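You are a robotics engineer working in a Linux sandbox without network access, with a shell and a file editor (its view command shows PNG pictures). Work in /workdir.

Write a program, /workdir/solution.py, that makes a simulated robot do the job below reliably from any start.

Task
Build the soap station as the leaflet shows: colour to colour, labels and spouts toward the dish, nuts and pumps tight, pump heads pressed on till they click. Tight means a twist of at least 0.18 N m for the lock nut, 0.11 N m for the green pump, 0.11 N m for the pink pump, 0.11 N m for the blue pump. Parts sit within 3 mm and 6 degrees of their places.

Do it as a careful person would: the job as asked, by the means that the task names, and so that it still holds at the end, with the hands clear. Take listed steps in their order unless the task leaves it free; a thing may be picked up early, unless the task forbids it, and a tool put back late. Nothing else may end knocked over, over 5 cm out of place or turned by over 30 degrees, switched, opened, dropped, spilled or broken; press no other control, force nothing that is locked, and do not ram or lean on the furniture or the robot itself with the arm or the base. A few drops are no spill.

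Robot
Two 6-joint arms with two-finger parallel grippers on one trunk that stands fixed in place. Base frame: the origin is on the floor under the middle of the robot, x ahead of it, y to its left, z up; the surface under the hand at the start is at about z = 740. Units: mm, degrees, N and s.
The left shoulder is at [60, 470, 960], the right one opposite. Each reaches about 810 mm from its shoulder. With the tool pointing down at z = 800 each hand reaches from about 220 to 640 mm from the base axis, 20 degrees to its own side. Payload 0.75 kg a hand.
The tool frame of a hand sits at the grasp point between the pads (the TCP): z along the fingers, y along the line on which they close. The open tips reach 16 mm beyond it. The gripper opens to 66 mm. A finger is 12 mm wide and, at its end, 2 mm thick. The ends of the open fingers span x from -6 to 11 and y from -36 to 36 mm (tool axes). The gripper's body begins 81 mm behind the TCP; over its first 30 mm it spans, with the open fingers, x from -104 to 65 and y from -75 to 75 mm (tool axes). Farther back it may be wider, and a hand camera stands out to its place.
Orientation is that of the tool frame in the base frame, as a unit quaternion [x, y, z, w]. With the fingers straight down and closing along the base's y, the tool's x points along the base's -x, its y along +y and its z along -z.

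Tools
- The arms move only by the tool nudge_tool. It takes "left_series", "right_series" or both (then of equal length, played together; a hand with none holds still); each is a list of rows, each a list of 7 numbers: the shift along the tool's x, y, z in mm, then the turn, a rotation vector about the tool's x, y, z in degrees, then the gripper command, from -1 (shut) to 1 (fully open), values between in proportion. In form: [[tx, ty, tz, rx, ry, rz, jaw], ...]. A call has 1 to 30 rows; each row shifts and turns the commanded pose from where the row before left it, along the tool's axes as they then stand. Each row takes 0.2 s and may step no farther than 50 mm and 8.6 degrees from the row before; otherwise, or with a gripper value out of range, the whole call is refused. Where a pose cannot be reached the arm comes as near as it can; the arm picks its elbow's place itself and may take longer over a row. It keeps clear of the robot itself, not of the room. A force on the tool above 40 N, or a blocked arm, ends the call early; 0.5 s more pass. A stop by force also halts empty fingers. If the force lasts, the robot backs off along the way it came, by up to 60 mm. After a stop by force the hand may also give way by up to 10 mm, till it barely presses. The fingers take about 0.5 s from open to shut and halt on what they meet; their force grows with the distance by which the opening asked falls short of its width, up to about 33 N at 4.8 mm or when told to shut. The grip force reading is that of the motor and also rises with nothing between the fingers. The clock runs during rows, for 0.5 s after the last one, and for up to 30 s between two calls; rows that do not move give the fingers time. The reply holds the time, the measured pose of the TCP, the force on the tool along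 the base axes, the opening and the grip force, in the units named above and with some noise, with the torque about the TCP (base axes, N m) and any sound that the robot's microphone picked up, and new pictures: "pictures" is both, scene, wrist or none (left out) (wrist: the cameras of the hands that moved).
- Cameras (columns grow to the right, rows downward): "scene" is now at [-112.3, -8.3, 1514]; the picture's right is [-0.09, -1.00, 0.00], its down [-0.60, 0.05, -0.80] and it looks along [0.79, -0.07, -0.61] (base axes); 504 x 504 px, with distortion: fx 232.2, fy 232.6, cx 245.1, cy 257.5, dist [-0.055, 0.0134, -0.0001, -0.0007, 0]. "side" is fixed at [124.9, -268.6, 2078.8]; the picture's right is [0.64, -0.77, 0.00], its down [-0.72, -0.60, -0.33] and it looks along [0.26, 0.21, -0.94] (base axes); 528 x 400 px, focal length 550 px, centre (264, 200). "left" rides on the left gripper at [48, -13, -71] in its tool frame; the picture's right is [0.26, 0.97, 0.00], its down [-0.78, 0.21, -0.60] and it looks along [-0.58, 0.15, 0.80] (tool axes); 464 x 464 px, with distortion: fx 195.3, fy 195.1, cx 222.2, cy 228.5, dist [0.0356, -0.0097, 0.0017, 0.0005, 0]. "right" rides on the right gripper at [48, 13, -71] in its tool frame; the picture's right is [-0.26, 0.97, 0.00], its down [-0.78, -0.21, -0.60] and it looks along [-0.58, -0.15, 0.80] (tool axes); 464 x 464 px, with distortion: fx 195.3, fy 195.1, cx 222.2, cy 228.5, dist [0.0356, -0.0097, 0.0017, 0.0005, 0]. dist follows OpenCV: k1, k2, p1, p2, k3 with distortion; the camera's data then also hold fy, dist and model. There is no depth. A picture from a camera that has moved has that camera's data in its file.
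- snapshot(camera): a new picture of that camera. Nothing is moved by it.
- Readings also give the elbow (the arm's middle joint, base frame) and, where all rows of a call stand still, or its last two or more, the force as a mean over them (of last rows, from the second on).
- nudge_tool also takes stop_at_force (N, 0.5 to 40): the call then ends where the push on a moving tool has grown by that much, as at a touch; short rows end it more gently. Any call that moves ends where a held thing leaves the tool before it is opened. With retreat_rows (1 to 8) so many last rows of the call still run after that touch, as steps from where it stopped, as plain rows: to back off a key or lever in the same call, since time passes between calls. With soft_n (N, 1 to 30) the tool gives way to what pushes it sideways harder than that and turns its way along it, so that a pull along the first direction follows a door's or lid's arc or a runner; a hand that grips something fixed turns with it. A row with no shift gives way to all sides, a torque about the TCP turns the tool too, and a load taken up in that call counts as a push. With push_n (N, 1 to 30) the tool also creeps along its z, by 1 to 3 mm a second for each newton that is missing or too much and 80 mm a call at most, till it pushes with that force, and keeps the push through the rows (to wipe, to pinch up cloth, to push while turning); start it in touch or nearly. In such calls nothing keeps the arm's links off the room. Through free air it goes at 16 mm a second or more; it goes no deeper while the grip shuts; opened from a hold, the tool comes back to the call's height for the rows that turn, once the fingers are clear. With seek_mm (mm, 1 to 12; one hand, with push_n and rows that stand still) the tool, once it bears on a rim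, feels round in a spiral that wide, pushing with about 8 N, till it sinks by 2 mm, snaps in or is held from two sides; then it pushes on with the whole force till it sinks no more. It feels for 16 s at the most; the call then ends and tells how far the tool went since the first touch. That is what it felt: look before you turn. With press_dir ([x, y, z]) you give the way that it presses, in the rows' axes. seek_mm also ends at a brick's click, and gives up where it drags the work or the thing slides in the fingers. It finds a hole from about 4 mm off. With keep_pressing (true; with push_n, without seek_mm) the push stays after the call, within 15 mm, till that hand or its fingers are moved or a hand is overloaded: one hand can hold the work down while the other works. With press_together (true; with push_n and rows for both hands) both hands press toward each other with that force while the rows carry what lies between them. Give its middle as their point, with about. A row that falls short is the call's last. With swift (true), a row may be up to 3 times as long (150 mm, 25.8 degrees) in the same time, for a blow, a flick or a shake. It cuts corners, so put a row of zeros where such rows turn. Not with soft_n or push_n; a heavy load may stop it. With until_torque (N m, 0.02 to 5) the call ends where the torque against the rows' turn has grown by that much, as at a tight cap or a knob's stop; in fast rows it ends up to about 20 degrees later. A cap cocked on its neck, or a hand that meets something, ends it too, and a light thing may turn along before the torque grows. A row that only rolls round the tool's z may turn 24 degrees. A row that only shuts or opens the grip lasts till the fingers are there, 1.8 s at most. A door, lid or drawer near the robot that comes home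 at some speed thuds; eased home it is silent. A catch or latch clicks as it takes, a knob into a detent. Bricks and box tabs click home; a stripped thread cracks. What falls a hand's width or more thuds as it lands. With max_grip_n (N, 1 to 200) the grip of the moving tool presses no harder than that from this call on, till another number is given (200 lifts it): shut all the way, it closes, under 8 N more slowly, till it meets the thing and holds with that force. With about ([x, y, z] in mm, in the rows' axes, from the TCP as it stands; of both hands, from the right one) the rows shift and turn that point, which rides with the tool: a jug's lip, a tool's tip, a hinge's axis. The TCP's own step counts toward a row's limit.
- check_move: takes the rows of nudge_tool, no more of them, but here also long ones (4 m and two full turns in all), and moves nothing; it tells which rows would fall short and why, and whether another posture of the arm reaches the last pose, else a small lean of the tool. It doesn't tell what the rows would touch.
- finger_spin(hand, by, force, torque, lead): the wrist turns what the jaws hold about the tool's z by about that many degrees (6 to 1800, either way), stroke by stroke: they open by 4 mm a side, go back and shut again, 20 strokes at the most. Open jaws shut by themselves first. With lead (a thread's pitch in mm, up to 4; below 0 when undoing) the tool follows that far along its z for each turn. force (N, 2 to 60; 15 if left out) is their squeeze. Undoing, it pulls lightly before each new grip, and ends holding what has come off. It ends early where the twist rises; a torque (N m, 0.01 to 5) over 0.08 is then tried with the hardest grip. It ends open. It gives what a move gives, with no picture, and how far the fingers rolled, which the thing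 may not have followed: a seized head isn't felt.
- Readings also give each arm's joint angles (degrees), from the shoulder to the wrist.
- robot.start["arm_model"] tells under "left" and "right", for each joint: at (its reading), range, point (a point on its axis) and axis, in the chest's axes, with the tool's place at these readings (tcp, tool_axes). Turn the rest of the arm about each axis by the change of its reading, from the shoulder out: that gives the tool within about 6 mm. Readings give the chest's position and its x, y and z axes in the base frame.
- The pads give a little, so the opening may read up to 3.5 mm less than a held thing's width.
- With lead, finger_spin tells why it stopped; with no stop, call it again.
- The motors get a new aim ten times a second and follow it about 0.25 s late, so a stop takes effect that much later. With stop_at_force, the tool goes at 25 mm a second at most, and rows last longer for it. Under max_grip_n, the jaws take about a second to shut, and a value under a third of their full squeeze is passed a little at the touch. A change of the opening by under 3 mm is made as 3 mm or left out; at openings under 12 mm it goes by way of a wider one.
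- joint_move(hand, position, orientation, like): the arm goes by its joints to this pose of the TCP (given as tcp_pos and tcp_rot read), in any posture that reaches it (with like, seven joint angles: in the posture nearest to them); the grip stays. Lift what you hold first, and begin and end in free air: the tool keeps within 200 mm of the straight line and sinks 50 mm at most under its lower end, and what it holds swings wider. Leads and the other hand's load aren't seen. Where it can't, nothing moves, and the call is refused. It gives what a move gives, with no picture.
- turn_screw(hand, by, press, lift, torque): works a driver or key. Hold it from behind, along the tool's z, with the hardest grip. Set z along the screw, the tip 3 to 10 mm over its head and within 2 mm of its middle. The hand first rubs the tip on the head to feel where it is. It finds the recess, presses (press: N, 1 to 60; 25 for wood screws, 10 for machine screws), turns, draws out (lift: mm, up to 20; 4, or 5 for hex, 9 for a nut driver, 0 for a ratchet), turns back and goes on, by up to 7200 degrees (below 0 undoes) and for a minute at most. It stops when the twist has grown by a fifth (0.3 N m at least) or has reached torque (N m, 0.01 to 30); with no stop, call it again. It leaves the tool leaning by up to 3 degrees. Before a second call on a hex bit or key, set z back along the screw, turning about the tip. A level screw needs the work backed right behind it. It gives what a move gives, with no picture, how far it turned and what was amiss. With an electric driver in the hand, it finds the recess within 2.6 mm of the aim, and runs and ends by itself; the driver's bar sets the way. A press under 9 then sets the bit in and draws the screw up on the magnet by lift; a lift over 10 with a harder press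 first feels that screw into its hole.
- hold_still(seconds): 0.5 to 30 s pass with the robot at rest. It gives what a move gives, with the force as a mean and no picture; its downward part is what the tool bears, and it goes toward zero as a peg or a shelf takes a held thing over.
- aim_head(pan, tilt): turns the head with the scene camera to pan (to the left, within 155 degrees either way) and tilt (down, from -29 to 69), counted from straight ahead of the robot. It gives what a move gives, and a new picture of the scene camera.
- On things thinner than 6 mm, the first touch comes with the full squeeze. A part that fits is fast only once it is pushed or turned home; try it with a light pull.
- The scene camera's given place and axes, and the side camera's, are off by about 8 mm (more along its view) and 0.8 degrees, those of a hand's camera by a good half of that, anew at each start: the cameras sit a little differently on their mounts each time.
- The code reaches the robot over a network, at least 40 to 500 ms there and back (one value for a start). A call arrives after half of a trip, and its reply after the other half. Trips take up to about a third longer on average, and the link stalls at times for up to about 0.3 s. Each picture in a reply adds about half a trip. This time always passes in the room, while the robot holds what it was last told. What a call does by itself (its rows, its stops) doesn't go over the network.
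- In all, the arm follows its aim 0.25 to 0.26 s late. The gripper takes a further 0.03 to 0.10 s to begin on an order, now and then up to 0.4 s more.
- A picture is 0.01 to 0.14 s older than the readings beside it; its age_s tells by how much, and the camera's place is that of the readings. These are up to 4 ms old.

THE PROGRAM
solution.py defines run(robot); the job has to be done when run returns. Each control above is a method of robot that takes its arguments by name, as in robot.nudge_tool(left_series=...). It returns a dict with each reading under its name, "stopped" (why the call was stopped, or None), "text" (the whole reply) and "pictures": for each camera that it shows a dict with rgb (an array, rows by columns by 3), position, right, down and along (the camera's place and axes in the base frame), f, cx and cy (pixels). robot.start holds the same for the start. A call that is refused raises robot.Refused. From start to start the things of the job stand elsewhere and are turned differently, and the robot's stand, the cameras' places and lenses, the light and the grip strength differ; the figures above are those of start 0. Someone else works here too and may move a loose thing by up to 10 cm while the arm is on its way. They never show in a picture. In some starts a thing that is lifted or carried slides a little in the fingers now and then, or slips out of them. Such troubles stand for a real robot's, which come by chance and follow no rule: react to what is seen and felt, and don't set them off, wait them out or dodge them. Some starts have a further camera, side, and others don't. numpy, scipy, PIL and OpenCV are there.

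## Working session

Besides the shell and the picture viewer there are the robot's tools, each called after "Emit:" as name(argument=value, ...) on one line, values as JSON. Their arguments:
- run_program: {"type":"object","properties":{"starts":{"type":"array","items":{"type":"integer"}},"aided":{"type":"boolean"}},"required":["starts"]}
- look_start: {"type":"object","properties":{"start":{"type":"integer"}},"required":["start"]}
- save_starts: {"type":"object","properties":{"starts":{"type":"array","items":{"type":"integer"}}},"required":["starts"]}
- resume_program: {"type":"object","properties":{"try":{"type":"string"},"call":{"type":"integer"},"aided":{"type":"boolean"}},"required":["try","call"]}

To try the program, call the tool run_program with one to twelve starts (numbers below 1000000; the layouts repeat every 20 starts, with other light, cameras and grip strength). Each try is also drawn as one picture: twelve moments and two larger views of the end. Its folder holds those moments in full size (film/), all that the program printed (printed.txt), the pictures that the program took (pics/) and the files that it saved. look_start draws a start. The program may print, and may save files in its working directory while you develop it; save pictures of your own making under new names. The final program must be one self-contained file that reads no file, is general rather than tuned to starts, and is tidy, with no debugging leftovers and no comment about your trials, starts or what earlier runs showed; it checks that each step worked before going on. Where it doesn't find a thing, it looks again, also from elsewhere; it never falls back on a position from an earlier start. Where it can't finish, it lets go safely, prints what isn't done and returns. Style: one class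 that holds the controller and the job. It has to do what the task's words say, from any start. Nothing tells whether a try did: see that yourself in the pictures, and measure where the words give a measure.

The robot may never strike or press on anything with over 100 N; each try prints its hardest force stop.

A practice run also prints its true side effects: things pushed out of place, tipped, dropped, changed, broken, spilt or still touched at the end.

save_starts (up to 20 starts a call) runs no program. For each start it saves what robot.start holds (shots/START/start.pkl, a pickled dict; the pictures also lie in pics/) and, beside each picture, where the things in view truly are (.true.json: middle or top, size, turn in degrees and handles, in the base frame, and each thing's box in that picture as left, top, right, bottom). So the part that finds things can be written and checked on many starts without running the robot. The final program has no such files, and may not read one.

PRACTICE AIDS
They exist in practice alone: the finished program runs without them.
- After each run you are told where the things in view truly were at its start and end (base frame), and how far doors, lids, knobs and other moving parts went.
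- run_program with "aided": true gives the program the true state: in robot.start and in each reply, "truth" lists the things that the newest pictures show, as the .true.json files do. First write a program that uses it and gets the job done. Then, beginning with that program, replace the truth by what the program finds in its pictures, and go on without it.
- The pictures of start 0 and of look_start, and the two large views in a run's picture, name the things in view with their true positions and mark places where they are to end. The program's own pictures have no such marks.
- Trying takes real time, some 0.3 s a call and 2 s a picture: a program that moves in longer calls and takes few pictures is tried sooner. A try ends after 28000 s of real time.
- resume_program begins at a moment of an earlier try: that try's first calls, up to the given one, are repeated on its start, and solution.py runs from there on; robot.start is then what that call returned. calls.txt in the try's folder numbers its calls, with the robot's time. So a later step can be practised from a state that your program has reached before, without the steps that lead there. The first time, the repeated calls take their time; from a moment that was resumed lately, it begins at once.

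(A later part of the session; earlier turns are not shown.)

```bash
cd /workdir && cat src/f_handle.py src/g_fasten.py
```

```text
    # ------------------------------------------------------------ choosing a grip

    def awkwardness(self, arm, tools, lift):
        """For an array of tool poses: how hard it is to be there and lift mm higher."""
        usable, cost = (np.abs(tools[..., 2, 1]) < 0.6) & (tools[..., 2, 2] < -0.6), np.full(tools.shape[:-2], np.inf)
        tools = tools[usable]
        cost[usable] = np.maximum(*(effort(self.joints_for(arm, shift(z=z) @ tools)) for z in (0, lift)))
        cost[usable] += 2.1 * (1 + tools[:, 2, 2]) + 3 * tools[:, 2, 1] ** 2
        return cost

    def hindrance(self, arm, tool, width, points):
        """How much other things are in the way of hand and arm at a tool pose."""
        touches = self.clearance(arm, self.joints_for(arm, tool), points, width + 8, limit=1) < 0.5
        return np.inf if touches else crowding(tool, width, points)

    @staticmethod
    def headroom(thing):
        """How high over its seat a thing is brought before it goes in."""
        return thing.kind.entry + 20 - thing.model.corners[:, 2].min()

    def plan(self, thing, start, goals, arms, choice=None):
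        """The best arm, grip and goal for taking a thing from the start pose to one of the goals."""
        kind, points, known = thing.kind, self.obstacles(thing), {}
        choice = choice or kind.grips
        poses, own = np.array([grip.pose for grip in choice]), np.array([grip.cost for grip in choice])
        costs = np.array([own + self.awkwardness(arm, start @ poses, kind.lift)
                          + self.awkwardness(arm, np.array(goals)[:, None] @ poses, self.headroom(thing)) for arm in arms])
        best = Record(cost=np.inf)
        for index in np.argsort(costs, None):
            a, s, g = np.unravel_index(index, costs.shape)
            cost = costs[a, s, g]
            if cost >= best.cost:
                break
            for tool in (start @ poses[g], goals[s] @ poses[g]):
                key = a, (tool.round(2) + 0.0).tobytes()
                if key not in known and cost < best.cost:
                    known[key] = self.hindrance(arms[a], tool, choice[g].width, points)
                cost += known.get(key, 0)
            if cost < best.cost:
                best = Record(cost=cost, arm=arms[a], grip=choice[g], goal=goals[s])
        return best

    # ------------------------------------------------------------ taking and putting

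    def miss(self, arm, goal):
        """How far the fingertips, or the foot of what they hold, lie to the side of where they would at goal."""
        points = np.array([(0, -20, TIP), (0, 20, TIP)])
        if arm.held:
            corners = arm.held.model.corners
            points = place(arm.held.pose, corners[corners[:, 2] < corners[:, 2].min() + 1])
        return norm((place(self.pose_of(arm), points) - place(goal, points))[:, :2], axis=1).max()

    def trim(self, arm, goal, point):
        """The joint angles that take out a small error at a point of the tool with the wrist alone."""
        tool = self.pose_of(arm)
        there = shift(*-place(tool, point))
        motion = adjoint(there @ arm.base) @ jacobian(ORIGIN, arm.q + arm.offset)
        error = untwist(there @ goal @ inv(there @ tool))
        rows = np.diag([1, 1, 0, 0.3, 0.3, 1])
        return arm.q + np.r_[0, 0, 0, np.linalg.lstsq(rows @ motion[:, 3:], rows @ error, rcond=None)[0]]

    def steer(self, arm, goal, watch, point=TIP * Z, tolerance=0.6, tries=4):
        """Brings the tool to goal(), which follows the estimate, looking at the watched things after each move."""
        for _ in range(tries):
            error = untwist(inv(self.pose_of(arm) @ shift(*point)) @ goal() @ shift(*point))
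            if norm(error[:3]) > 2.5 or norm(error[3:]) > 1.5:
                self.slide(arm, goal(), 15)
            view = self.follow(arm, [self.trim(arm, goal(), point)], look=True)
            fits = [self.see(view, thing) for thing in watch]
            if self.miss(arm, goal()) < tolerance:
                break
        return fits

    def lower(self, arm, depth, pace=6.0, push=None):
        """Goes straight down, and tells how far it fell short."""
        goal = shift(z=-depth) @ self.pose_of(arm)
        self.slide(arm, goal, pace, push=None if push is None else -push * Z)
        return self.pose_of(arm)[2, 3] - goal[2, 3]

    def grasp(self, arm, thing, grip):
        """Grips a thing where it is, and tells its pose in the hand."""
        def above(height):
            return withdrawn(self.pose_of(thing) @ grip.pose, height)

        def height():
            return self.pose_of(arm)[2, 3] - above(0)[2, 3]

        tip, points = place(above(0), TIP * Z), self.obstacles()
        clear = np.clip(points[norm((points - tip)[:, :2], axis=1) < 45, 2].max() - tip[2] + 8, 20, 90)
        arm.jaw = float(min((grip.width + 20) / 33 - 1, 1))
        view = self.travel(arm, above(clear + 25), look=True)
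        if not self.see(view, thing).good:
            raise Trouble(f'the {thing.name} is not where it was')
        if not self.steer(arm, lambda: above(clear), [thing], tolerance=1.5)[0].good:
            raise Trouble(f'the {thing.name} has moved')
        spare = gap_to(self.obstacles(thing), hand_at(above(0), grip.width), 14)
        self.set_jaws(arm, grip.width + np.clip(1.3 * spare, 7, 18))
        self.steer(arm, lambda: above(0), [thing], tolerance=1.0, tries=2)
        if abs(height()) > 1:
            self.lower(arm, height())
        self.set_jaws(arm, 0)
        note('gripped', thing.name, arm.width, 'of', grip.width, untwist(inv(self.pose_of(arm)) @ above(0)))
        if not -4.5 < arm.width - grip.width < 2:
            raise Trouble(f'the {thing.name} is not in the fingers')
        slip = untwist(inv(self.pose_of(arm)) @ above(0)) * (1, 0, 1, 0, 1, 0)
        return twist(slip) @ inv(grip.pose)

    def take(self, arm, thing, grip):
        self.assume(thing, arm, self.grasp(arm, thing, grip), (0.5, 0.3, 0.4, 0.6, 0.8, 1.2), grip.pose)
        self.loosen(arm.slot[:6], 0.05)
        arm.held, arm.span = thing, arm.width
        self.see(self.lift(arm), thing)

    def lift(self, arm):
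        """Raises the held thing from its place, first drawing it out from under whatever lies over it."""
        thing, tool = arm.held, self.pose_of(arm)
        points, load = self.obstacles(thing), (thing.model, thing.pose)

        def room(aside):
            way = [aside * share + 8 * Z for share in (0.3, 0.6, 1)] + [aside + z * Z for z in range(25, 100, 15)]
            gaps = [self.clearance(arm, self.joints_for(arm, shift(*move) @ tool), points, arm.width, load, 8) for move in way]
            return min(gaps) + np.mean(gaps) - norm(aside) / 100

        if self.pose_of(thing)[2, 2] < 0.7:
            aside = max([ORIGIN] + [heading(yaw) * far for far in (35, 70) for yaw in range(0, 360, 30)], key=room)
            note('lift', aside, room(aside))
            self.slide(arm, shift(z=10) @ tool, 6)
            tool = shift(*aside) @ tool
            self.slide(arm, shift(z=10) @ tool, 10)
        return self.slide(arm, shift(z=thing.kind.lift) @ tool, 12, look=True)

    def release(self, arm, parent, pose, sigmas):
        """Opens the fingers and draws the hand up, clear of the thing."""
        thing = arm.held
        self.assume(thing, parent, pose, sigmas)
        arm.held = None
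        self.set_jaws(arm, arm.width + 12)
        return self.slide(arm, shift(z=40) @ self.pose_of(arm), 12, look=True)

    def sink(self, arm, goal, point, depth):
        """One step down that may meet something, the wrist first taking out the sideways error."""
        trimmed = self.trim(arm, goal, point)
        below = self.tool_at(arm, trimmed)
        below[2, 3] = self.pose_of(arm)[2, 3] - depth
        self.follow(arm, [trimmed, *self.line(arm, self.tool_at(arm, trimmed), below, 3)], push=ORIGIN)

    def seek(self, arm):
        """Lets the hand feel round for the opening."""
        down = [float(v) for v in inv(self.pose_of(arm))[:3, :3] @ -Z]
        self.play(arm, [arm.aim], push_n=5, seek_mm=4, press_dir=down)
        self.relax(arm)

    def insert(self, arm, above, watch):
        """Sets the held thing into its opening; above(height) is the tool's pose with it that high over its seat."""
        thing, kind = arm.held, arm.held.kind
        foot, inside = thing.pose[:3, 3], max(kind.entry - 9, (kind.entry + 3 * kind.rest) / 4)

        def height():
            return place(self.pose_of(arm), foot)[2] - place(above(0), foot)[2]

        for attempt in range(8):
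            aside = shift(*heading(137 * attempt) * 0.25 * attempt)
            self.steer(arm, lambda: aside @ above(kind.entry + 4), [*watch, thing], foot, tries=3)
            note('hover', self.off_seat(thing))
            stalls = 0
            while stalls < 3 and height() > inside:
                before = height()
                self.sink(arm, aside @ above(before), foot, 3.5)
                stalls += before - height() < 1.2
                note('sunk', self.off_seat(thing))
            if height() > inside and kind.rest and attempt:
                self.seek(arm)
                note('sought', self.off_seat(thing))
            if height() <= inside + 1:
                self.lower(arm, height() - kind.rest, 5, 2)
                note('down', self.off_seat(thing))
                return
            self.lower(arm, height() - kind.entry - 8)
        raise Trouble(f'the {thing.name} does not go in')
    # ------------------------------------------------------------ screwing and pressing

    def accesses(self, points, action):
        """The ways in which the fingertips may come down on each of these points, tilted away from a shoulder."""
        most, usual = (6, 3) if action == 'screw' else (30, 15)
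        for arm, tilt in itertools.product(self.arms, np.linspace(0, most, 5)):
            outward = np.tile(np.eye(4), (len(points), 1, 1))
            outward[:, :3, :3] = Rotation.from_rotvec(np.outer(bearing((points - arm.shoulder).T) * RAD, Z)).as_matrix()
            outward[:, :3, 3] = points
            tools = outward @ pointing(ORIGIN, 0, tilt) @ shift(z=-TIP)
            yield Record(arm=arm, tilt=tilt, tools=tools, cost=self.awkwardness(arm, tools, 10) + (tilt / usual) ** 2)

    def access(self, point, action):
        """The best arm for working down on a point, and its tool's pose, told from that point."""
        way = min(self.accesses(point[None], action), key=lambda way: way.cost[0])
        if way.cost[0] == np.inf:
            raise Trouble('no arm reaches that far')
        self.make_room(way.arm)
        return way.arm, shift(*-point) @ way.tools[0]

    def roll(self, arm, angle, step=24.0, look=False, **options):
        """Turns the last joint alone; tells the torque that it then bears, and whether it was stopped."""
        count, aim = int(abs(angle) / step) + 1, arm.aim + angle * np.eye(6)[5]
        view = self.nudge(arm, [[0, 0, 0, 0, 0, float(angle / count), arm.jaw]] * count, look, **options)
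        torque = -np.dot(self.reply[arm.name + '_ft_torque'], self.tcp(self.reply, arm.name)[:3, 2])
        stopped, arm.aim = self.reply['stopped'], arm.q if self.reply['stopped'] else aim
        if stopped:
            view = self.play(arm, [np.r_[aim[:5], arm.q[5]]], look)
        note('roll', arm.q[5].round(1), 'torque %.3f' % torque, arm.width)
        return Record(torque=torque * np.sign(angle), stopped=stopped, view=view)

    def screw(self, thing):
        """Runs a nut or pump down its thread by strokes of the wrist, and tightens it."""
        stand, kind = self.things['stand'], thing.kind
        arm, tool = self.access(place(self.pose_of(stand), (*thing.seat[:2, 3], BAR_TOP)), 'screw')
        width, watch, frictions, push = kind.grips[0].width, [stand, self.things['bar'], thing], [0.11], 0

        def goal(height=0.0):
            axis = place(self.pose_of(stand), (*thing.pose[:2, 3], BAR_TOP + 12))
            pose = shift(*axis + height * Z) @ tool @ shift(z=8.5 - 0.25 * angle_between(tool[:3, 2], -Z))
            return pose @ turn(Z, -STROKE / 2 - self.joints_for(arm, pose)[5])

        arm.jaw = (width + 13) / 33 - 1
        self.watch(self.travel(arm, goal(55), look=True), *watch)
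        self.steer(arm, lambda: goal(32), watch, tolerance=1.5)
        for stroke in range(14):
            self.steer(arm, goal, watch, 8 * Z, tolerance=1.0, tries=3)
            self.level(arm, goal()[2, 3])
            self.set_jaws(arm, 0)
            note('stroke', stroke, arm.name, 'left', self.off_seat(thing)[:3], untwist(inv(goal()) @ self.pose_of(arm)), arm.width)
            if abs(arm.width - width + 1) > 3:
                raise Trouble(f'the {thing.name} is not in the fingers')
            if push:
                self.follow(arm, [arm.q], push=-push * Z)
            yaw = yaw_of(self.pose_of(stand))
            if self.run_down(arm, thing):
                thing.twist = max(thing.twist, self.tighten(arm, thing, np.mean(frictions)))
            if push:
                self.relax(arm)
            self.set_jaws(arm, width + 13)
            thing.seated = thing.twist > 0.6 * kind.twist
            self.loosen(thing.slot, (0, 0, 1.5, 0, 0, 0))
            thing.pose[2, 3] = thing.seat[2, 3] + kind.rest * max(1 - thing.turned / kind.travel, 0) * (not thing.seated)
            if thing.twist > kind.twist + 0.06:
                self.watch(self.slide(arm, shift(z=40) @ self.pose_of(arm), 12, look=True), *watch)
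                return
            back = self.roll(arm, -STROKE / 2 - arm.q[5], look=True)
            frictions.append(back.torque)
            self.watch(back.view, stand)
            if abs(wrap(yaw_of(self.pose_of(stand)) - yaw)) > 4:
                push = min(push + 5, 10)
        raise Trouble(f'the {thing.name} does not get tight')

    def run_down(self, arm, thing):
        """One stroke, slow and watched where the thread may end; tells whether it met resistance."""
        stand = self.things['stand']
        yaw = yaw_of(self.pose_of(stand))
        while arm.q[5] < STROKE / 2 - 30:
            free, left, before = 0.8 * thing.kind.travel - thing.turned, STROKE / 2 - arm.q[5], arm.q[5]
            if free > 60:
                turned = self.roll(arm, min(free, left), 24, until_torque=0.07)
            else:
                turned = self.roll(arm, min(75, left), 10, look=True, until_torque=0.07)
                if not self.see(turned.view, stand).good or abs(wrap(yaw_of(self.pose_of(stand)) - yaw)) > 4:
                    turned.stopped = True
            thing.turned += arm.q[5] - before
            if turned.stopped:
                return True
        return False

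    def tighten(self, arm, thing, friction):
        """Turns on by small steps until the twist has clearly passed the one asked for, and tells the twist reached."""
        twists, best = [], 0.0
        while len(twists) < 9 and best <= thing.kind.twist + 0.08 and arm.q[5] < JOINT_HIGH[5] and arm.width > 15:
            twists.append(self.roll(arm, 3).torque - friction)
            best = max(best, sum(twists[-3:]) / 3)
        note('twist', thing.name, best)
        return best

    def level(self, arm, height):
        """Brings the tool to within a little of a height."""
        for _ in range(3):
            excess = self.pose_of(arm)[2, 3] - height
            if -1.5 < excess < 2.5:
                break
            self.lower(arm, excess - 0.5)

    def press(self, thing):
        """Presses a head onto its pump with the shut fingers, until it clicks."""
        stand = self.things['stand']
        watch = stand, self.things['bar'], thing

        def top():
            return place(self.pose_of(thing), thing.model.corners[:, 2].max() * Z)

        arm, tool = self.access(top(), 'press')
        arm.jaw = -1.0
        self.watch(self.travel(arm, shift(*top() + 30 * Z) @ tool, look=True), *watch)
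        self.steer(arm, lambda: shift(*top() + 5 * Z) @ tool, watch, tolerance=1.0)
        self.lower(arm, place(self.pose_of(arm), TIP * Z)[2] - top()[2], 3, 2)
        aim, force = arm.aim, 0
        while not thing.clicked and force < 36 and not self.reply['stopped']:
            force += 4
            self.play(arm, [aim + self.strain(arm, arm.q, -share * Z) for share in (force - 2, force)], max_grip_n=200)
            thing.clicked = any(word in self.reply.get('heard', '') for word in ('snap', 'click'))
            note('press', force, place(inv(self.pose_of(stand)), place(self.pose_of(arm), TIP * Z)), self.reply[arm.name + '_force'])
        self.relax(arm)
        thing.pose[2, 3] -= thing.kind.rest * thing.clicked
        self.watch(self.slide(arm, shift(z=30) @ self.pose_of(arm), 8, look=True), *watch)
        if not thing.clicked:
            raise Trouble(f'the {thing.name} does not click')
```

```bash
cd /workdir && cat src/g_stand.py src/g_survey.py
```

```text
    # ------------------------------------------------------------ bringing the stand within reach

    def on_stand(self):
        return [thing for thing in self.things.values() if thing.parent is self.things['stand']]

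    def free_for_stand(self, poses, gap):
        """Which of these poses leave the stand on the table between the trays, and gap mm from everything."""
        stand = self.things['stand']
        points = np.unique((self.obstacles(stand, *self.on_stand())[:, :2] / 4).round(), axis=0) * 4
        free = []
        for pose in poses:
            near = points[(np.abs(points - pose[:2, 3]) < 150).all(1)]
            outside = np.abs((near - pose[:2, 3]) @ pose[:2, :2]) - STAND_HALF
            free.append((outside.max(1) > gap).all() and pose[0, 3] - np.abs(pose[0, :2]) @ STAND_HALF > self.front - 1)
        return np.array(free)

    def stand_places(self):
        low, high = sorted(tray.pose[1, 3] for tray in self.trays)
        poses = np.array([upright(self.front + depth + np.abs(heading(yaw)[:2]) @ STAND_HALF, y, TABLE, yaw)
                          for yaw in range(0, 360, 15) for depth in (3, 20, 45, 75, 110) for y in np.arange(low + 180, high - 180, 9)])
        return poses[self.free_for_stand(poses, 9)]

    def foresee(self, step):
        """For each grip: how hard it will be for each arm to take a step's thing, and how crowded its seat will be."""
        thing, stand = self.things[step.name], self.things['stand']
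        steps = list(itertools.takewhile(lambda other: other is not step, itertools.chain(*self.panels)))
        built = np.vstack([stand.model.skin] + [place(other.seat, model_of(other.name).skin) for other in steps if other.action == 'put'])
        others = self.obstacles(thing, stand, *(self.things[other.name] for other in steps))
        tools = self.pose_of(thing) @ np.array([grip.pose for grip in thing.kind.grips])
        taking = np.array([[grip.cost for grip in thing.kind.grips] + self.awkwardness(arm, tools, thing.kind.lift) for arm in self.arms])
        others = others[norm(others - self.pose_of(thing)[:3, 3], axis=1) < 250]
        for g in np.flatnonzero(taking.min(0) < 7):
            taking[:, g] += crowding(tools[g], thing.kind.grips[g].width, others)
        seats = [step.seat @ turn(Z, yaw) for yaw in ((0, 180) if thing.model.period == 180 else (0,))]
        putting = [(g, seat @ grip.pose, crowding(seat @ grip.pose, grip.width, built))
                   for g, grip in enumerate(thing.kind.grips) for seat in seats if abs(grip.tilt) <= 50]
        return Record(tools=tools, taking=taking, putting=[way for way in putting if way[2] < np.inf])

    def reach_costs(self, step, poses):
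        """How hard a step is with the stand at each of these poses, its posts and bottles in the way of the hand."""
        if step.action != 'put':
            return np.min([way.cost for way in self.accesses((poses @ step.seat)[:, :3, 3], step.action)], 0)
        thing, step.outlook = self.things[step.name], step.outlook or self.foresee(step)
        tilts = np.array([grip.tilt for grip in thing.kind.grips])
        row = np.array([(x, ROW, z, 1) for x in np.linspace(*POSTS, 5) for z in (60, 90, 119)])
        row, costs = (poses @ row.T)[:, :3].transpose(0, 2, 1).reshape(-1, 3), np.full(len(poses), np.inf)
        for arm, reach in zip(self.arms, step.outlook.taking):
            taking = np.tile(reach[:, None], len(poses))
            for g in np.flatnonzero(reach < 7):
                gap = distances(PALM.planes, place(inv(step.outlook.tools[g]), row)).reshape(len(poses), -1).min(1)
                taking[g] += np.where(gap < 8, np.inf, 2 * (gap < 14))
            if thing.model.period == 0:
                taking = np.array([taking[tilts == tilt].min(0) for tilt in tilts])
            for g, tool, crowded in step.outlook.putting:
                if taking[g].min() < 7:
                    costs = np.minimum(costs, taking[g] + crowded + self.awkwardness(arm, poses @ tool, self.headroom(thing)))
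        return costs

    def best_place(self, steps):
        """Where the stand should be for the first of these steps, so that it is moved seldom, and early; None: here."""
        poses = np.array([self.pose_of(self.things['stand']), *self.places])
        brink = 0.2 * (poses[:, 0, 3] - np.abs(poses[:, 0, :2]) @ STAND_HALF < self.front + 10)
        near = norm((poses - poses[0])[:, :2] @ (120, 0, 0, 1), axis=1) < 35
        total, moving = np.zeros(len(poses)), 0.0
        for later, step in enumerate(reversed(steps)):
            if step.costs is None:
                step.outlook = None
                step.costs = self.reach_costs(step, self.places)
            costs = np.where(step.stuck & near, np.inf, np.r_[self.reach_costs(step, poses[:1]), step.costs + 0.05])
            total = np.minimum(costs + brink, 1000) + np.minimum(total, total.min() + moving)
            moving = 9 - 0.1 * later - 3 * (step.name == 'dish')
        total += moving * (np.arange(len(poses)) > 0) + norm(poses[:, :2, 0] - poses[0, :2, 0], axis=1)
        return poses[total.argmin()] if total.argmin() else None

    def stand_route(self, start, goal):
        """Poses along a way on the table, turning the stand where there is room for it."""
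        middle = np.mean([tray.pose[1, 3] for tray in self.trays])
        turning = wrap(yaw_of(goal) - yaw_of(start))
        (x, y), (to_x, to_y), routes = start[:2, 3], goal[:2, 3], []
        for bend in [[]] + [[(self.front + 140, middle + aside, share) for share in (0, 1)] for aside in (0, -12, 12)]:
            stops = np.array([(x, y, 0), *bend, (to_x, to_y, 1)]) * (1, 1, turning) + (0, 0, yaw_of(start))
            ways = [np.linspace(a, b, int(norm((b - a) / (9, 9, 4))) + 2)[1:] for a, b in zip(stops, stops[1:])]
            poses = np.array([upright(a, b, TABLE, yaw) for a, b, yaw in np.vstack(ways)])
            routes.append((np.sum(~self.free_for_stand(poses, 3)), len(poses), poses))
        return min(routes, key=lambda route: route[:2])[2]

    def stand_grips(self):
        middle = self.things[list(self.pockets)[1] + ' bottle']
        if middle.parent is None:
            return grips(59.7, 20, LENGTHWISE, (0, ROW)) + [
                grip for x in (-28.5, 28.5) for grip in grips(11.1, 18, (-90, 90), (x, ROW), cost=0.3)]
        return grips(43.7, 74, LENGTHWISE, middle.pose[:2, 3])

    def drag_stand(self, goal):
        """Slides the stand over the table to a pose, gripping anew where an arm can follow no farther."""
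        stand = self.things['stand']
        for _ in range(5):
            start = self.pose_of(stand)
            if norm(place(start, stand.model.corners) - place(goal, stand.model.corners), axis=1).max() < 9:
                return
            route, points, best = self.stand_route(start, goal), self.obstacles(), Record(cost=np.inf)
            for arm, grip in itertools.product(self.arms, self.stand_grips()):
                costs = np.maximum.accumulate(self.awkwardness(arm, np.array([start, *route]) @ grip.pose, 0))[1:]
                count = np.sum(costs < 6)
                cost = grip.cost + costs[count - 1] + (len(route) - count) + 6 * (count < len(route)) if count else np.inf
                if cost < best.cost:
                    cost += self.hindrance(arm, start @ grip.pose, grip.width, points)
                if cost < best.cost:
                    best = Record(cost=cost, arm=arm, grip=grip, route=route[:count])
            if best.cost == np.inf:
                break
            arm = best.arm
            note('drag', arm.name, best.grip.tilt, best.grip.width, len(best.route), 'of', len(route), untwist(start), untwist(goal))
            self.make_room(arm)
            hold = inv(self.grasp(arm, stand, best.grip))
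            self.follow(arm, [self.joints_for(arm, pose @ hold) for pose in best.route])
            last, lead = best.route[-1] @ hold, ORIGIN
            for _ in range(5):
                lag = (last - self.pose_of(arm))[:3, 3] * (1, 1, 0)
                note('lag', lag)
                if norm(lag) < 3:
                    break
                lead = lead + 0.7 * lag
                self.follow(arm, [self.joints_for(arm, shift(*lead) @ last)], push=ORIGIN)
            self.relax(arm)
            end = self.pose_of(arm) @ inv(hold)
            self.assume(stand, None, upright(*end[:2, 3], TABLE, yaw_of(end)), (4, 4, 0.3, 0.1, 0.1, 3))
            self.set_jaws(arm, arm.width + 12)
            self.see(self.slide(arm, shift(z=70) @ self.pose_of(arm), 12, look=True), stand)
            self.inspect(stand)
            note('dragged', untwist(self.pose_of(stand)))
    # ------------------------------------------------------------ looking round

    def look_round(self, arm, target, count, distances=(250, 330)):
        """Yields pictures of a point, taken from well-spread places and with the wrist in many postures."""
        points, postures, marks = self.obstacles(arm.held), [], []
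        for _ in range(600):
            yaw, tilt, lean = bearing(target - arm.shoulder) + self.rng.uniform(-160, 160), *self.rng.uniform((-25, -22), (35, 22))
            tool = self.viewpoint(arm, target, self.rng.uniform(*distances), yaw, tilt, lean)
            q = self.joints_for(arm, tool)
            if effort(q) < 2.5 and self.clearance(arm, q, points, 66, None, 25) >= 25:
                postures.append(q)
                marks.append(np.r_[place(tool, arm.mount[:3, 3]) / 60, q[3:] / (40, 40, 120)])
            if len(postures) >= 12 * count:
                break
        chosen, gaps = [], -np.array([effort(q) for q in postures])
        while len(chosen) < min(count, len(postures)):
            chosen.append(gaps.argmax())
            gaps = norm(np.array(marks)[:, None] - np.array(marks)[chosen], axis=2).min(1)
        arm.jaw = arm.jaw if arm.held else 1.0
        for q in sorted((postures[k] for k in chosen), key=lambda q: -q[5] * np.sign(arm.q[5])):
            yield self.travel(arm, self.tool_at(arm, q), look=True)

    def nearest_arm(self, point):
        arm = min(self.arms, key=lambda arm: norm(point - arm.shoulder))
        self.make_room(arm)
        return arm

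    def posed(self, views):
        """The hands' pictures, each with its camera's pose as it is now estimated."""
        for view in views:
            view.pose = self.tool_at(view.arm, view.q) @ view.arm.mount
        return views

    def floor_at(self, point):
        inside = any((np.abs(place(inv(tray.pose), point)[:2]) < (130, 110)).all() for tray in self.trays)
        return TRAY_FLOOR if inside else TABLE

    def locate(self, name, views, centre, radius, cell=2, tries=4):
        """The best fit of a thing to these pictures, within radius of centre."""
        model, kind, fits = model_of(name), kind_of(name), []
        floor = TRAY_FLOOR if kind else TABLE
        others = self.bodies(self.things.get(name), *(arm.held for arm in self.arms))
        solids = [body for body in others if kind and all(body[0] is not tray.model for tray in self.trays)]

        def attempt(seed, rest):
            fit = fit_views(views, model, seed, (1.5 * cell, 1.5 * cell, 2, 0.5, 0.5, 4), others)
            rise = fit.pose[2, 3] - rest[2, 3] - floor
            fits.append(Record(**vars(fit), rest=rest, score=fit.share * min(fit.count * cell / 120, 1) - 0.004 * abs(rise)))

        for rest in kind.poses if kind else [np.eye(4)]:
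            seeds = likely_poses(views, model, shift(z=floor) @ rest, centre, radius, cell)
            for seed in itertools.islice((seed for seed in seeds if gap_to(place(seed, model.skin[::3]), solids, 0) > -4), tries):
                attempt(seed, rest)
        if not fits:
            return Record(share=0.0, count=0)
        best = max(fits, key=lambda fit: fit.score)
        for along in (-9, -4.5, 4.5, 9) if model.size > 60 else ():
            attempt(best.pose @ shift(along), best.rest)
        best = max(fits, key=lambda fit: fit.score)
        note('locate', name, 'share %.2f n %d' % (best.share, best.count), untwist(best.pose))
        leaning = fit_views(views, model, best.pose, (3, 3, 4, 6, 6, 4), others)
        if kind and leaning.share > best.share + 0.06:
            return Record(**vars(leaning), sigmas=(2, 2, 2, 2, 2, 2))
        flat = upright(*best.pose[:2, 3], self.floor_at(best.pose[:3, 3]) if kind else TABLE, yaw_of(best.pose @ inv(best.rest)))
        return Record(pose=flat @ best.rest, share=best.share, count=best.count, sigmas=(2.5, 2.5, 0.5, 0.3, 0.3, 2))

    def search(self, name, centre, views=()):
        """Finds a thing in these pictures, else in new ones, taken round centre and then ever farther from it."""
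        cell, least = (2, 0.52) if kind_of(name) else (3, 0.55)
        spots = [centre] * (1 + bool(views)) + [centre + 190 * heading(angle) for angle in (90, -90, 180, 0, 135, -135, 45, -45)]
        for spot in spots:
            spot = np.r_[spot[:2], TABLE + 25]
            views = self.posed(views or list(self.look_round(self.nearest_arm(spot), spot, 5, (270, 330))))
            fit = self.locate(name, views, spot, 170, cell) if views else None
            if fit and fit.share > least and fit.count > 60:
                thing = self.add_thing(name, fit.pose, fit.sigmas)
                if name.endswith('bottle'):
                    self.find_label(thing, views)
                return thing
            views = ()
        raise Trouble(f'the {name} is not to be found')

    def labels(self, bottle, views):
        """For each of a bottle's four faces, how much speaks for its bearing the label."""
        hue, pose = HUE[bottle.name.split()[0]], self.pose_of(bottle)
        return np.array([label_evidence(self.posed(views), pose @ turn(Z, yaw), hue, self.bodies(bottle)) for yaw in range(0, 360, 90)])

    def find_label(self, bottle, views):
        """Turns the estimate of a bottle so that its front is the face with the label."""
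        evidence, centre = self.labels(bottle, views), place(self.pose_of(bottle), bottle.model.centre)
        for _ in range(3):
            if np.diff(np.sort(evidence))[-1] < 0.6:
                evidence += self.labels(bottle, list(self.look_round(self.nearest_arm(centre), centre, 3)))
        note('label', bottle.name, evidence)
        self.assume(bottle, bottle.parent, bottle.pose @ turn(Z, 90 * evidence.argmax()), (2, 2, 1, 0.5, 0.5, 2))

    def inspect(self, thing):
        """Makes sure of where a thing is, and searches for it if it is not where it was."""
        centre, views, seen = place(self.pose_of(thing), thing.model.centre), [], 0
        for view in self.look_round(self.nearest_arm(centre), centre, 5, (220, 300)):
            views.append(view)
            fit = self.see(view, thing, 0.6)
            seen += fit.good
            if seen >= 2 and 2 * seen > len(views):
                return
        self.search(thing.name, centre, views)

    def find_stand(self):
        """Finds the stand, the colours of its pockets and the leaflet with the head's camera."""
        hues = np.array([HUE[colour][:3] for colour in COLOURS])
        for pan, tilt in ((0, 50), (15, 42), (-15, 42), (0, 58), (35, 50), (-35, 50)):
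            self.read(self.robot.aim_head(pan=pan, tilt=tilt))
            view = make_view(self.reply['pictures']['scene'])
            stand = self.locate('stand', [view], (480, 8 * pan), 400, 4, 12)
            if stand.share < 0.55:
                continue
            spots = place(inv(view.pose) @ stand.pose, [(x, ROW, 25) for x in POCKETS])
            tints = lookup(blurred(view, 1.0), pixels(view, spots)[None])[0] @ hues.T
            order = max(itertools.permutations(range(3)), key=lambda order: tints[range(3), order].sum())
            leaflet = self.locate('leaflet', [view], stand.pose[:2, 3] + (250, 0), 200, 8)
            if tints[range(3), order].min() > 0.4 and leaflet.share > 0.35:
                self.pockets = {COLOURS[k]: x for k, x in zip(order, POCKETS)}
                self.add_thing('leaflet', leaflet.pose @ shift(x=-25), np.zeros(6))
                return self.add_thing('stand', stand.pose, (12, 12, 0.3, 0.1, 0.1, 1.5))
        raise Trouble('the stand is not to be found')

    def survey(self):
        """Measures the arms' errors on the stand, and finds the trays and the parts."""
        for arm in self.arms:
            self.park(arm)
        stand, sides = self.find_stand(), []
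        for arm in self.arms:
            self.make_room(arm)
            views = []
            for aside, count in ((0, 6), (275 * arm.side, 5)):
                spot = stand.pose[:3, 3] + (0, aside, 22)
                for view in self.look_round(arm, spot, count, (265, 330)):
                    self.see_fingers(view)
                    self.see(view, stand, 0.6)
                    views.append(view)
            sides.append(Record(spot=spot, views=views, near=views[-count:]))
        self.find_parts(sides)

    def find_parts(self, sides):
        everything = self.posed([view for side in sides for view in side.views])
        leaflet = self.things['leaflet']
        fit = self.locate('leaflet', everything[::2], leaflet.pose[:2, 3], 70, 4)
        if fit.share > 0.5:
            leaflet.pose = fit.pose
        sides.sort(key=lambda side: -self.locate('bottle tray', side.near, side.spot, 120, 3).share)
        contents = [f'{colour} {part}' for part in ('bottle', 'head', 'pump') for colour in COLOURS], ['bar', 'dish', 'grid', 'nut 1', 'nut 2']
        for side, name, parts in zip(sides, ('bottle tray', 'parts tray'), contents):
            self.trays.append(self.search(name, side.spot, side.near))
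            for part in parts:
                self.search(part, self.trays[-1].pose[:3, 3], side.near)
        for colour in COLOURS:
            self.find_label(self.things[colour + ' bottle'], sides[0].views)
        if self.things['bar'].pose[2, 3] > TRAY_FLOOR + 8:
            self.add_thing('supports', self.things['bar'].pose, np.zeros(6))
        self.unexplored = 0
        self.front = min(place(tray.pose, tray.model.corners)[:, 0].min() for tray in self.trays) - 15
```

```bash
cd /workdir && cat src/h_job.py src/z_run.py; cat dev_tail.py; cat build.py; cat full.py
```

```text
    # ------------------------------------------------------------ the job

    def off_seat(self, thing):
        return untwist(inv(self.pose_of(self.things['stand']) @ thing.seat) @ self.pose_of(thing))

    def sits(self, thing):
        """Whether a thing lies in its place on the stand, or ready to be screwed or pressed down there."""
        off = self.off_seat(thing)
        turned = abs(off[5]) if thing.model.period else 0
        return norm(off[:2]) < 4 and off[2] < thing.kind.rest + 4.5 and norm(off[3:5]) < 6 and turned < 5

    def free_spots(self, thing):
        """Poses in, between and just beside the trays in which a thing can rest with room round it."""
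        points, spots = self.obstacles(thing), []
        rests = [rest for rest in thing.kind.poses if abs(place(rest, thing.model.corners)[:, 2].min()) < 1.5]
        low, high = sorted(tray.pose[1, 3] for tray in self.trays)
        for rest, _ in itertools.product(rests, range(1200)):
            x, y, yaw = self.rng.uniform((self.front + 40, low - 90, 0), (self.front + 260, high + 200, 360))
            spot = upright(x, y, self.floor_at((x, y, TABLE)), yaw) @ rest
            if place(spot, thing.model.corners)[:, 0].min() > self.front + 15 and all(
                    gap_to(points, [(thing.model, shift(z=z) @ spot)], 14) >= 14 for z in (0, 35, 70)):
                spots.append(spot)
        if not spots:
            raise Trouble(f'there is no room for the {thing.name}')
        return np.array(spots)

    def relay(self, thing, goals, arms, choice):
        """Sets a thing down, best in a tray, where it can be taken in a way that suits one of the goals."""
        kind, start, spots = thing.kind, self.pose_of(thing), self.free_spots(thing)
        first, second = (np.array([grip.pose for grip in ways]) for ways in (choice, kind.grips))
        there = [self.awkwardness(arm, start @ first, 30) + self.awkwardness(arm, spots[:, None] @ first, 30) for arm in arms]
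        onward = [self.awkwardness(arm, spots[:, None] @ second, kind.lift) + np.minimum(
            self.awkwardness(arm, np.array(goals)[:, None] @ second, self.headroom(thing)).min(0),
            [15 + grip.tilt ** 2 / 400 for grip in kind.grips]) for arm in self.arms]
        outside = 1.5 * np.array([self.floor_at(spot[:3, 3]) == TABLE for spot in spots])
        hopes, way = np.min(there, (0, 2)) + np.min(onward, (0, 2)) + outside, Record(cost=np.inf)
        for k in itertools.takewhile(lambda k: hopes[k] < way.cost - 0.5, np.argsort(hopes)[:40]):
            other = self.plan(thing, start, [spots[k]], arms, choice)
            if other.cost < way.cost:
                other.cost += outside[k] + min(self.plan(thing, spots[k], goals, self.arms).cost, 30)
            way = min(way, other, key=lambda way: way.cost)
        if way.cost == np.inf:
            raise Trouble(f'the {thing.name} cannot be taken')
        note('relay', thing.name, way.cost, way.arm.name, way.grip.tilt, untwist(way.goal))
        arm = self.fetch(thing, way)

        def above(height):
            return shift(z=height) @ way.goal @ inv(thing.pose)

        self.see(self.travel(arm, above(30), look=True), thing)
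        self.slide(arm, above(8), 8)
        self.lower(arm, (self.pose_of(arm) - above(0))[2, 3], 4, 2)
        self.see(self.release(arm, None, way.goal, (3, 3, 3, 3, 3, 3)), thing)
        self.inspect(thing)

    def fetch(self, thing, way):
        if not way.arm.held:
            self.make_room(way.arm)
            self.take(way.arm, thing, way.grip)
        return way.arm

    @staticmethod
    def present_grip(arm):
        return Record(pose=inv(arm.held.pose), width=arm.width, tilt=0, cost=0)

    def put(self, step):
        """Carries a thing to its seat on the stand, or else prepares for that."""
        stand, thing = self.things['stand'], self.things[step.name]
        goals = [self.pose_of(stand) @ step.seat @ turn(Z, yaw) for yaw in range(0, 360, thing.model.period or 15)]
        arms, choice = self.arms, thing.kind.grips
        if thing.parent is not None:
            arms, choice = [thing.parent], [self.present_grip(thing.parent)]
        way = self.plan(thing, self.pose_of(thing), goals, arms, choice)
        if way.cost < (4 if thing.parent is None and thing.pose[2, 2] < 0.7 and step.tries < 4 else np.inf):
            note('plan', thing.name, way.cost, way.arm.name, way.grip.tilt)
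            thing.seat = inv(self.pose_of(stand)) @ way.goal
            self.seat(self.fetch(thing, way), [self.things[name] for name in step.hosts])
        elif step.stuck or thing.parent is not None or thing.pose[2, 2] < 0.7:
            self.relay(thing, goals, arms, choice if thing.parent else [*choice, *thing.kind.makeshifts])
            step.stuck, step.costs = False, None
        else:
            step.stuck = True

    def seat(self, arm, hosts):
        """Brings the held thing over its seat, lowers it in and lets go."""
        stand, thing, kind = self.things['stand'], arm.held, arm.held.kind

        def above(height):
            offsets = [place(host.pose, host.model.corners[:, 2].max() * Z) - host.seat[:3, 3] for host in hosts]
            aside = np.mean(offsets or [ORIGIN], 0) * (1, 1, 0)
            return shift(z=height) @ self.pose_of(stand) @ shift(*aside) @ thing.seat @ inv(thing.pose)

        tube = -thing.model.corners[:, 2].min()
        if not self.watch(self.travel(arm, above(kind.entry + tube + 22), look=True), stand, *hosts, thing)[0].good:
            raise Trouble('the stand is not where it was')
        if tube > 1:
            self.steer(arm, lambda: above(kind.entry + tube + 8), [stand, *hosts, thing], place(thing.pose, -tube * Z), 2)
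            self.watch(self.slide(arm, above(kind.entry + tube - 25), 8, look=True), stand, *hosts, thing)
        self.insert(arm, above, [stand, *hosts])
        if kind.twist:
            pose, sigmas = inv(self.pose_of(stand)) @ above(kind.rest) @ thing.pose, (0.4, 0.4, 2, 0.5, 0.5, 0.5)
        else:
            pose, sigmas = inv(self.pose_of(stand)) @ self.pose_of(thing), (1, 1, 1, 1, 1, 2)
        fit = self.watch(self.release(arm, stand, pose, sigmas), stand, thing)[1]
        note('left', self.off_seat(thing))
        if not (fit.good and self.sits(thing)):
            self.confirm(thing)

    def confirm(self, thing):
        """Looks again at a thing on the stand; if it is not in its place, it counts as loose."""
        self.inspect(thing)
        note('confirm', thing.name, self.off_seat(thing) if thing.parent else 'lost')
        if thing.parent is not None and not self.sits(thing) and not thing.twist and not thing.clicked:
            self.add_thing(thing.name, self.pose_of(thing), (1, 1, 1, 1, 1, 2))

    def done(self, step):
        thing = self.things[step.name]
        return thing.parent is self.things['stand'] and {
            'put': True, 'screw': thing.twist > thing.kind.twist + 0.06, 'press': thing.clicked}[step.action]

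    def pending(self):
        return [step for panel in self.panels for step in panel if not self.done(step)]

    def advance(self):
        """Works on the first step that is not done, with the stand where the arms reach best."""
        steps = self.pending()
        step, thing = steps[0], self.things[steps[0].name]
        goal = None if any(arm.held for arm in self.arms) else self.best_place(steps)
        if goal is not None:
            self.drag_stand(goal)
        if step.action == 'put':
            self.put(step)
        elif step.action == 'screw':
            self.screw(thing)
        else:
            self.press(thing)

    def clear_hands(self):
        """After a mishap: opens the fingers that carry nothing, and raises the hands."""
        for arm in self.arms:
            self.relax(arm)
            if arm.held and arm.width < arm.span - 5:
                self.add_thing(arm.held.name, self.pose_of(arm.held), np.ones(6))
                arm.held = None
            if not arm.held and arm.jaw == -1 and arm.width > 3:
                self.set_jaws(arm, arm.width + 12)
            if self.pose_of(arm)[2, 3] < 940:
                self.slide(arm, withdrawn(self.pose_of(arm), 50 + 45 * (arm.held is not None and arm.held.kind.lift > 50)), 10)

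    def recover(self, step):
        """Finds out how things are after a step went wrong."""
        self.clear_hands()
        thing = self.things[step.name]
        self.inspect(self.things['stand'])
        if thing.parent is self.things['stand']:
            self.confirm(thing)
        elif thing.parent is None:
            self.inspect(thing)
            step.costs = None

    def review(self, panel):
        """Looks at what a panel of the leaflet has added, and takes up again what is amiss."""
        stand, things = self.things['stand'], [self.things[step.name] for step in panel if step.action == 'put']
        centre, views, seen = place(self.pose_of(stand), (0, 0, 50)), [], 0
        for view in self.look_round(self.nearest_arm(centre), centre, 3, (230, 290)):
            seen += np.array([fit.good for fit in self.watch(view, stand, *things)[1:]])
            views.append(view)
        for thing, count in zip(things, seen):
            note('review', thing.name, count, self.off_seat(thing))
            if not (count and self.sits(thing)):
                self.confirm(thing)
            if thing.name.endswith('bottle') and self.labels(thing, views)[0] < -0.5:
                self.find_label(self.add_thing(thing.name, self.pose_of(thing), np.ones(6)), views)

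    def assemble(self):
        for panel in self.panels:
            troubled, step = False, panel[0]
            while not all(step.checked for step in panel):
                step = step if troubled else next((step for step in panel if not self.done(step)), panel[-1])
                step.tries += 1
                if step.tries > 10:
                    raise Trouble(f'the {step.name} was tried too often')
                try:
                    if troubled:
                        self.recover(step)
                    elif not self.done(step):
                        self.advance()
                    else:
                        self.review(panel)
                        for other in panel:
                            other.checked = self.done(other)
                    troubled = False
                    self.checkpoint(step.action + ' ' + step.name)
                except Trouble as trouble:
                    note('TROUBLE', trouble)
                    troubled = True

    def prepare(self):
        self.survey()
        pumps = sorted(COLOURS, key=lambda colour: self.things[colour + ' pump'].pose[2, 2] < 0.7)
        self.panels, self.places = leaflet_steps(self.pockets, pumps), self.stand_places()
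        self.checkpoint('surveyed')

    def retire(self):
        """Sets down what a hand still holds, and takes the hands away from the work."""
        self.clear_hands()
        for arm in self.arms:
            if arm.held:
                self.relay(arm.held, [self.pose_of(arm.held)], [arm], [self.present_grip(arm)])
        for arm in self.arms:
            self.park(arm)

    def work(self):
        for task in (self.prepare, self.assemble):
            try:
                task()
            except (Trouble, self.robot.Refused) as trouble:
                print('Stopped:', trouble)
                break
        try:
            self.retire()
        except (Trouble, self.robot.Refused) as trouble:
            print('The hands could not be cleared:', trouble)
        left = ', '.join(f'{step.action} {step.name}' for step in self.pending()) if self.panels else 'all of the job'
        print(f'Not done: {left}.' if left else 'The soap station is built.')
def run(robot):
    SoapStation(robot).work()


# ======================================================================== development harness
import pickle, time, traceback, base64, zlib
np.set_printoptions(precision=2, suppress=True, linewidth=200)
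NAMES = {'soap station stand': 'stand', 'drip dish': 'dish', 'drip grid': 'grid', 'lock bar': 'bar', 'pump bottle tray': 'left tray',
         'soap stand tray': 'right tray', 'soap station leaflet': 'leaflet', 'lock nut': 'nut'}
for _c in COLOURS:
    NAMES.update({_c + ' pump bottle': _c + ' bottle', _c + ' pump': _c + ' pump', _c + ' pump head': _c + ' head'})
LOG = Record(calls=[], fits=[], lines=[], shots=0, t=0.0, states={}, truth={}, quiet=True)


def note(*words):
    LOG.lines.append('%3d %6.1f ' % (len(LOG.calls), LOG.t) + ' '.join(str(w) for w in words))
    if not LOG.quiet:
        print(LOG.lines[-1])


class Logged:
    def __init__(self, robot):
        self.robot, self.Refused, self.start = robot, robot.Refused, robot.start
        LOG.start = {k: v for k, v in robot.start.items()}

    def __getattr__(self, name):
        if name == 'truth': raise AttributeError(name)
        def call(**args):
            try:
                r = getattr(self.robot, name)(**args)
            except self.Refused as e:
                LOG.calls.append((name, args, str(e))); note('REFUSED', name, e); raise
            light = {k: v for k, v in r.items() if k != 'pictures'}
            light['pictures'] = {c: {**{k: v for k, v in p.items() if k != 'rgb'}, 'sum': int(np.asarray(p['rgb']).sum())} for c, p in r.get('pictures', {}).items()}
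            LOG.calls.append((name, args, light)); LOG.t = r.get('time_s', LOG.t)
            if r.get('pictures') and r.get('truth'): self.truth = {i: t for i, t in enumerate(r['truth'])}
            if r.get('stopped'): note('STOPPED', name, r['stopped'])
            known = ('time_s', 'left_', 'right_', 'head pan', 'chest', 'head pan', 'left joints', 'right joints', 'truth', 'text', 'pictures', 'stopped', 'stops so far')
            extra = {k: v for k, v in r.items() if not k.startswith(known)}
            if extra: note(name, extra)
            return r
        return call


def true_pose(t):
    name = NAMES.get(t['name'], '')
    pose = upright(*t['centre'][:2], t['foot_top_z'][0], t['yaw'])
    if name.endswith('pump'): pose = pose @ shift(z=70)
    if name.endswith('head'): pose = pose @ shift(y=21.5)
    if name.endswith('tray'): pose = pose @ turn(Z, 90)
    return pose




class Dev(SoapStation):
    def match(self, view, model, pose, dependence, behind=(), doubt=0.0):
        fit = super().match(view, model, pose, dependence, behind, doubt)
        fit.name = next((n for n, t in self.things.items() if t.model is model and np.allclose(self.pose_of(t), pose)), 'fingers')
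        fit.view, fit.expected, fit.wide = view, inv(self.pose_of(view.arm) @ view.arm.mount) @ pose, np.ndim(doubt) > 0
        return fit

    def absorb(self, fit, least):
        super().absorb(fit, least); view = fit.view
        LOG.fits.append(dict(call=len(LOG.calls), name=fit.name, arm=view.arm.name, expected=fit.expected, pose=fit.pose, good=fit.good, cov=fit.cov,
                             width=view.arm.width, mount=view.arm.mount, cam=self.pose_of(view.arm) @ view.arm.mount, q=view.arm.q, share=fit.share,
                             world={n: self.pose_of(t) for n, t in self.things.items()}))
        if fit.count or fit.share: note('   fit', fit.name, ('SLID' if fit.wide else 'ok ') if fit.good else 'BAD', 'share %.2f n %d off %.1f' % (fit.share, fit.count, fit.off), fit.away.round(1))
        return fit

    def follow(self, arm, path, look=False, push=None, **options):
        q0, aim0 = arm.q, arm.aim
        view = super().follow(arm, path, look, push, **options)
        if getattr(LOG, 'moves', False): note('      want', path[-1] - q0, 'err', arm.q - path[-1], 'tcp', (self.tool_at(arm, arm.q) - self.tool_at(arm, path[-1]))[:3, 3].round(1))
        return view

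    def checkpoint(self, label):
        state = {k: v for k, v in vars(self).items() if k not in ('robot', 'views', 'reply')}
        for t in self.things.values(): t.model = t.kind = None
        LOG.states[len(LOG.calls)] = pickle.dumps(state)
        self.relink()
        note('=====', label)
        if hasattr(self.robot, 'truth'):
            T = self.robot.truth; st = next((true_pose(t) for t in T.values() if NAMES.get(t['name'], '') == 'stand'), None)
            for t in T.values():
                if st is not None and label.split(' ', 1)[-1].rstrip(' 12') == NAMES.get(t['name'], ''): note('  truth', t['name'], untwist(inv(st) @ true_pose(t)).round(1)[[0, 1, 2, 5]])

    def restore(self, blob):
        vars(self).update(pickle.loads(blob))
        self.relink()

    def relink(self):
        for n, t in self.things.items(): t.model, t.kind = model_of(n), kind_of(n)


def run(robot):
    t0 = time.process_time()
    if STATE:
        job = Dev.__new__(Dev); job.robot, job.views = Logged(robot), []; LOG.calls += [('', {}, '')] * BASE
        job.restore(zlib.decompress(base64.b64decode(STATE))); job.read(robot.start)
    else:
        job = Dev(Logged(robot))
    try:
        experiment(job)
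    except Exception:
        note(traceback.format_exc()[-500:]); print(traceback.format_exc()[-150:])
    note('cpu %.0f' % (time.process_time() - t0))
    if LOG.quiet:
        pickle.dump(vars(LOG), open('log.pkl', 'wb')); open('trace.txt', 'w').write('\n'.join(LOG.lines) + '\n')
    return job
"""build.py final | build.py EXP.py [RUN CALL]"""
import sys,glob,pickle,zlib,base64
src='\n\n'.join(open(f).read() if not open(f).read().startswith('    ') else '\0'+open(f).read() for f in sorted(glob.glob('/workdir/src/[a-z]_*.py'))).replace('\n\n\0','\n')
if sys.argv[1]!='final':
    state=''
    if len(sys.argv)>2:
        state=base64.b64encode(zlib.compress(pickle.load(open(f'runs/{sys.argv[2]}/log.pkl','rb'))['states'][int(sys.argv[3])])).decode()
    src+=open('/workdir/dev_tail.py').read()+'\n\nSTATE = %r\nBASE = %d\n\n'%(state,int(sys.argv[3]) if state else 0)+open(sys.argv[1]).read()
if sys.argv[1]=='final':
    import re
    src=''.join(l for l in src.splitlines(True) if not re.match(r'\s*(note\(|self\.checkpoint\()',l))
compile(src,'solution.py','exec'); open('/workdir/solution.py','w').write(src); print(len(src.split('\n')),'lines')
def experiment(s): s.work()
```

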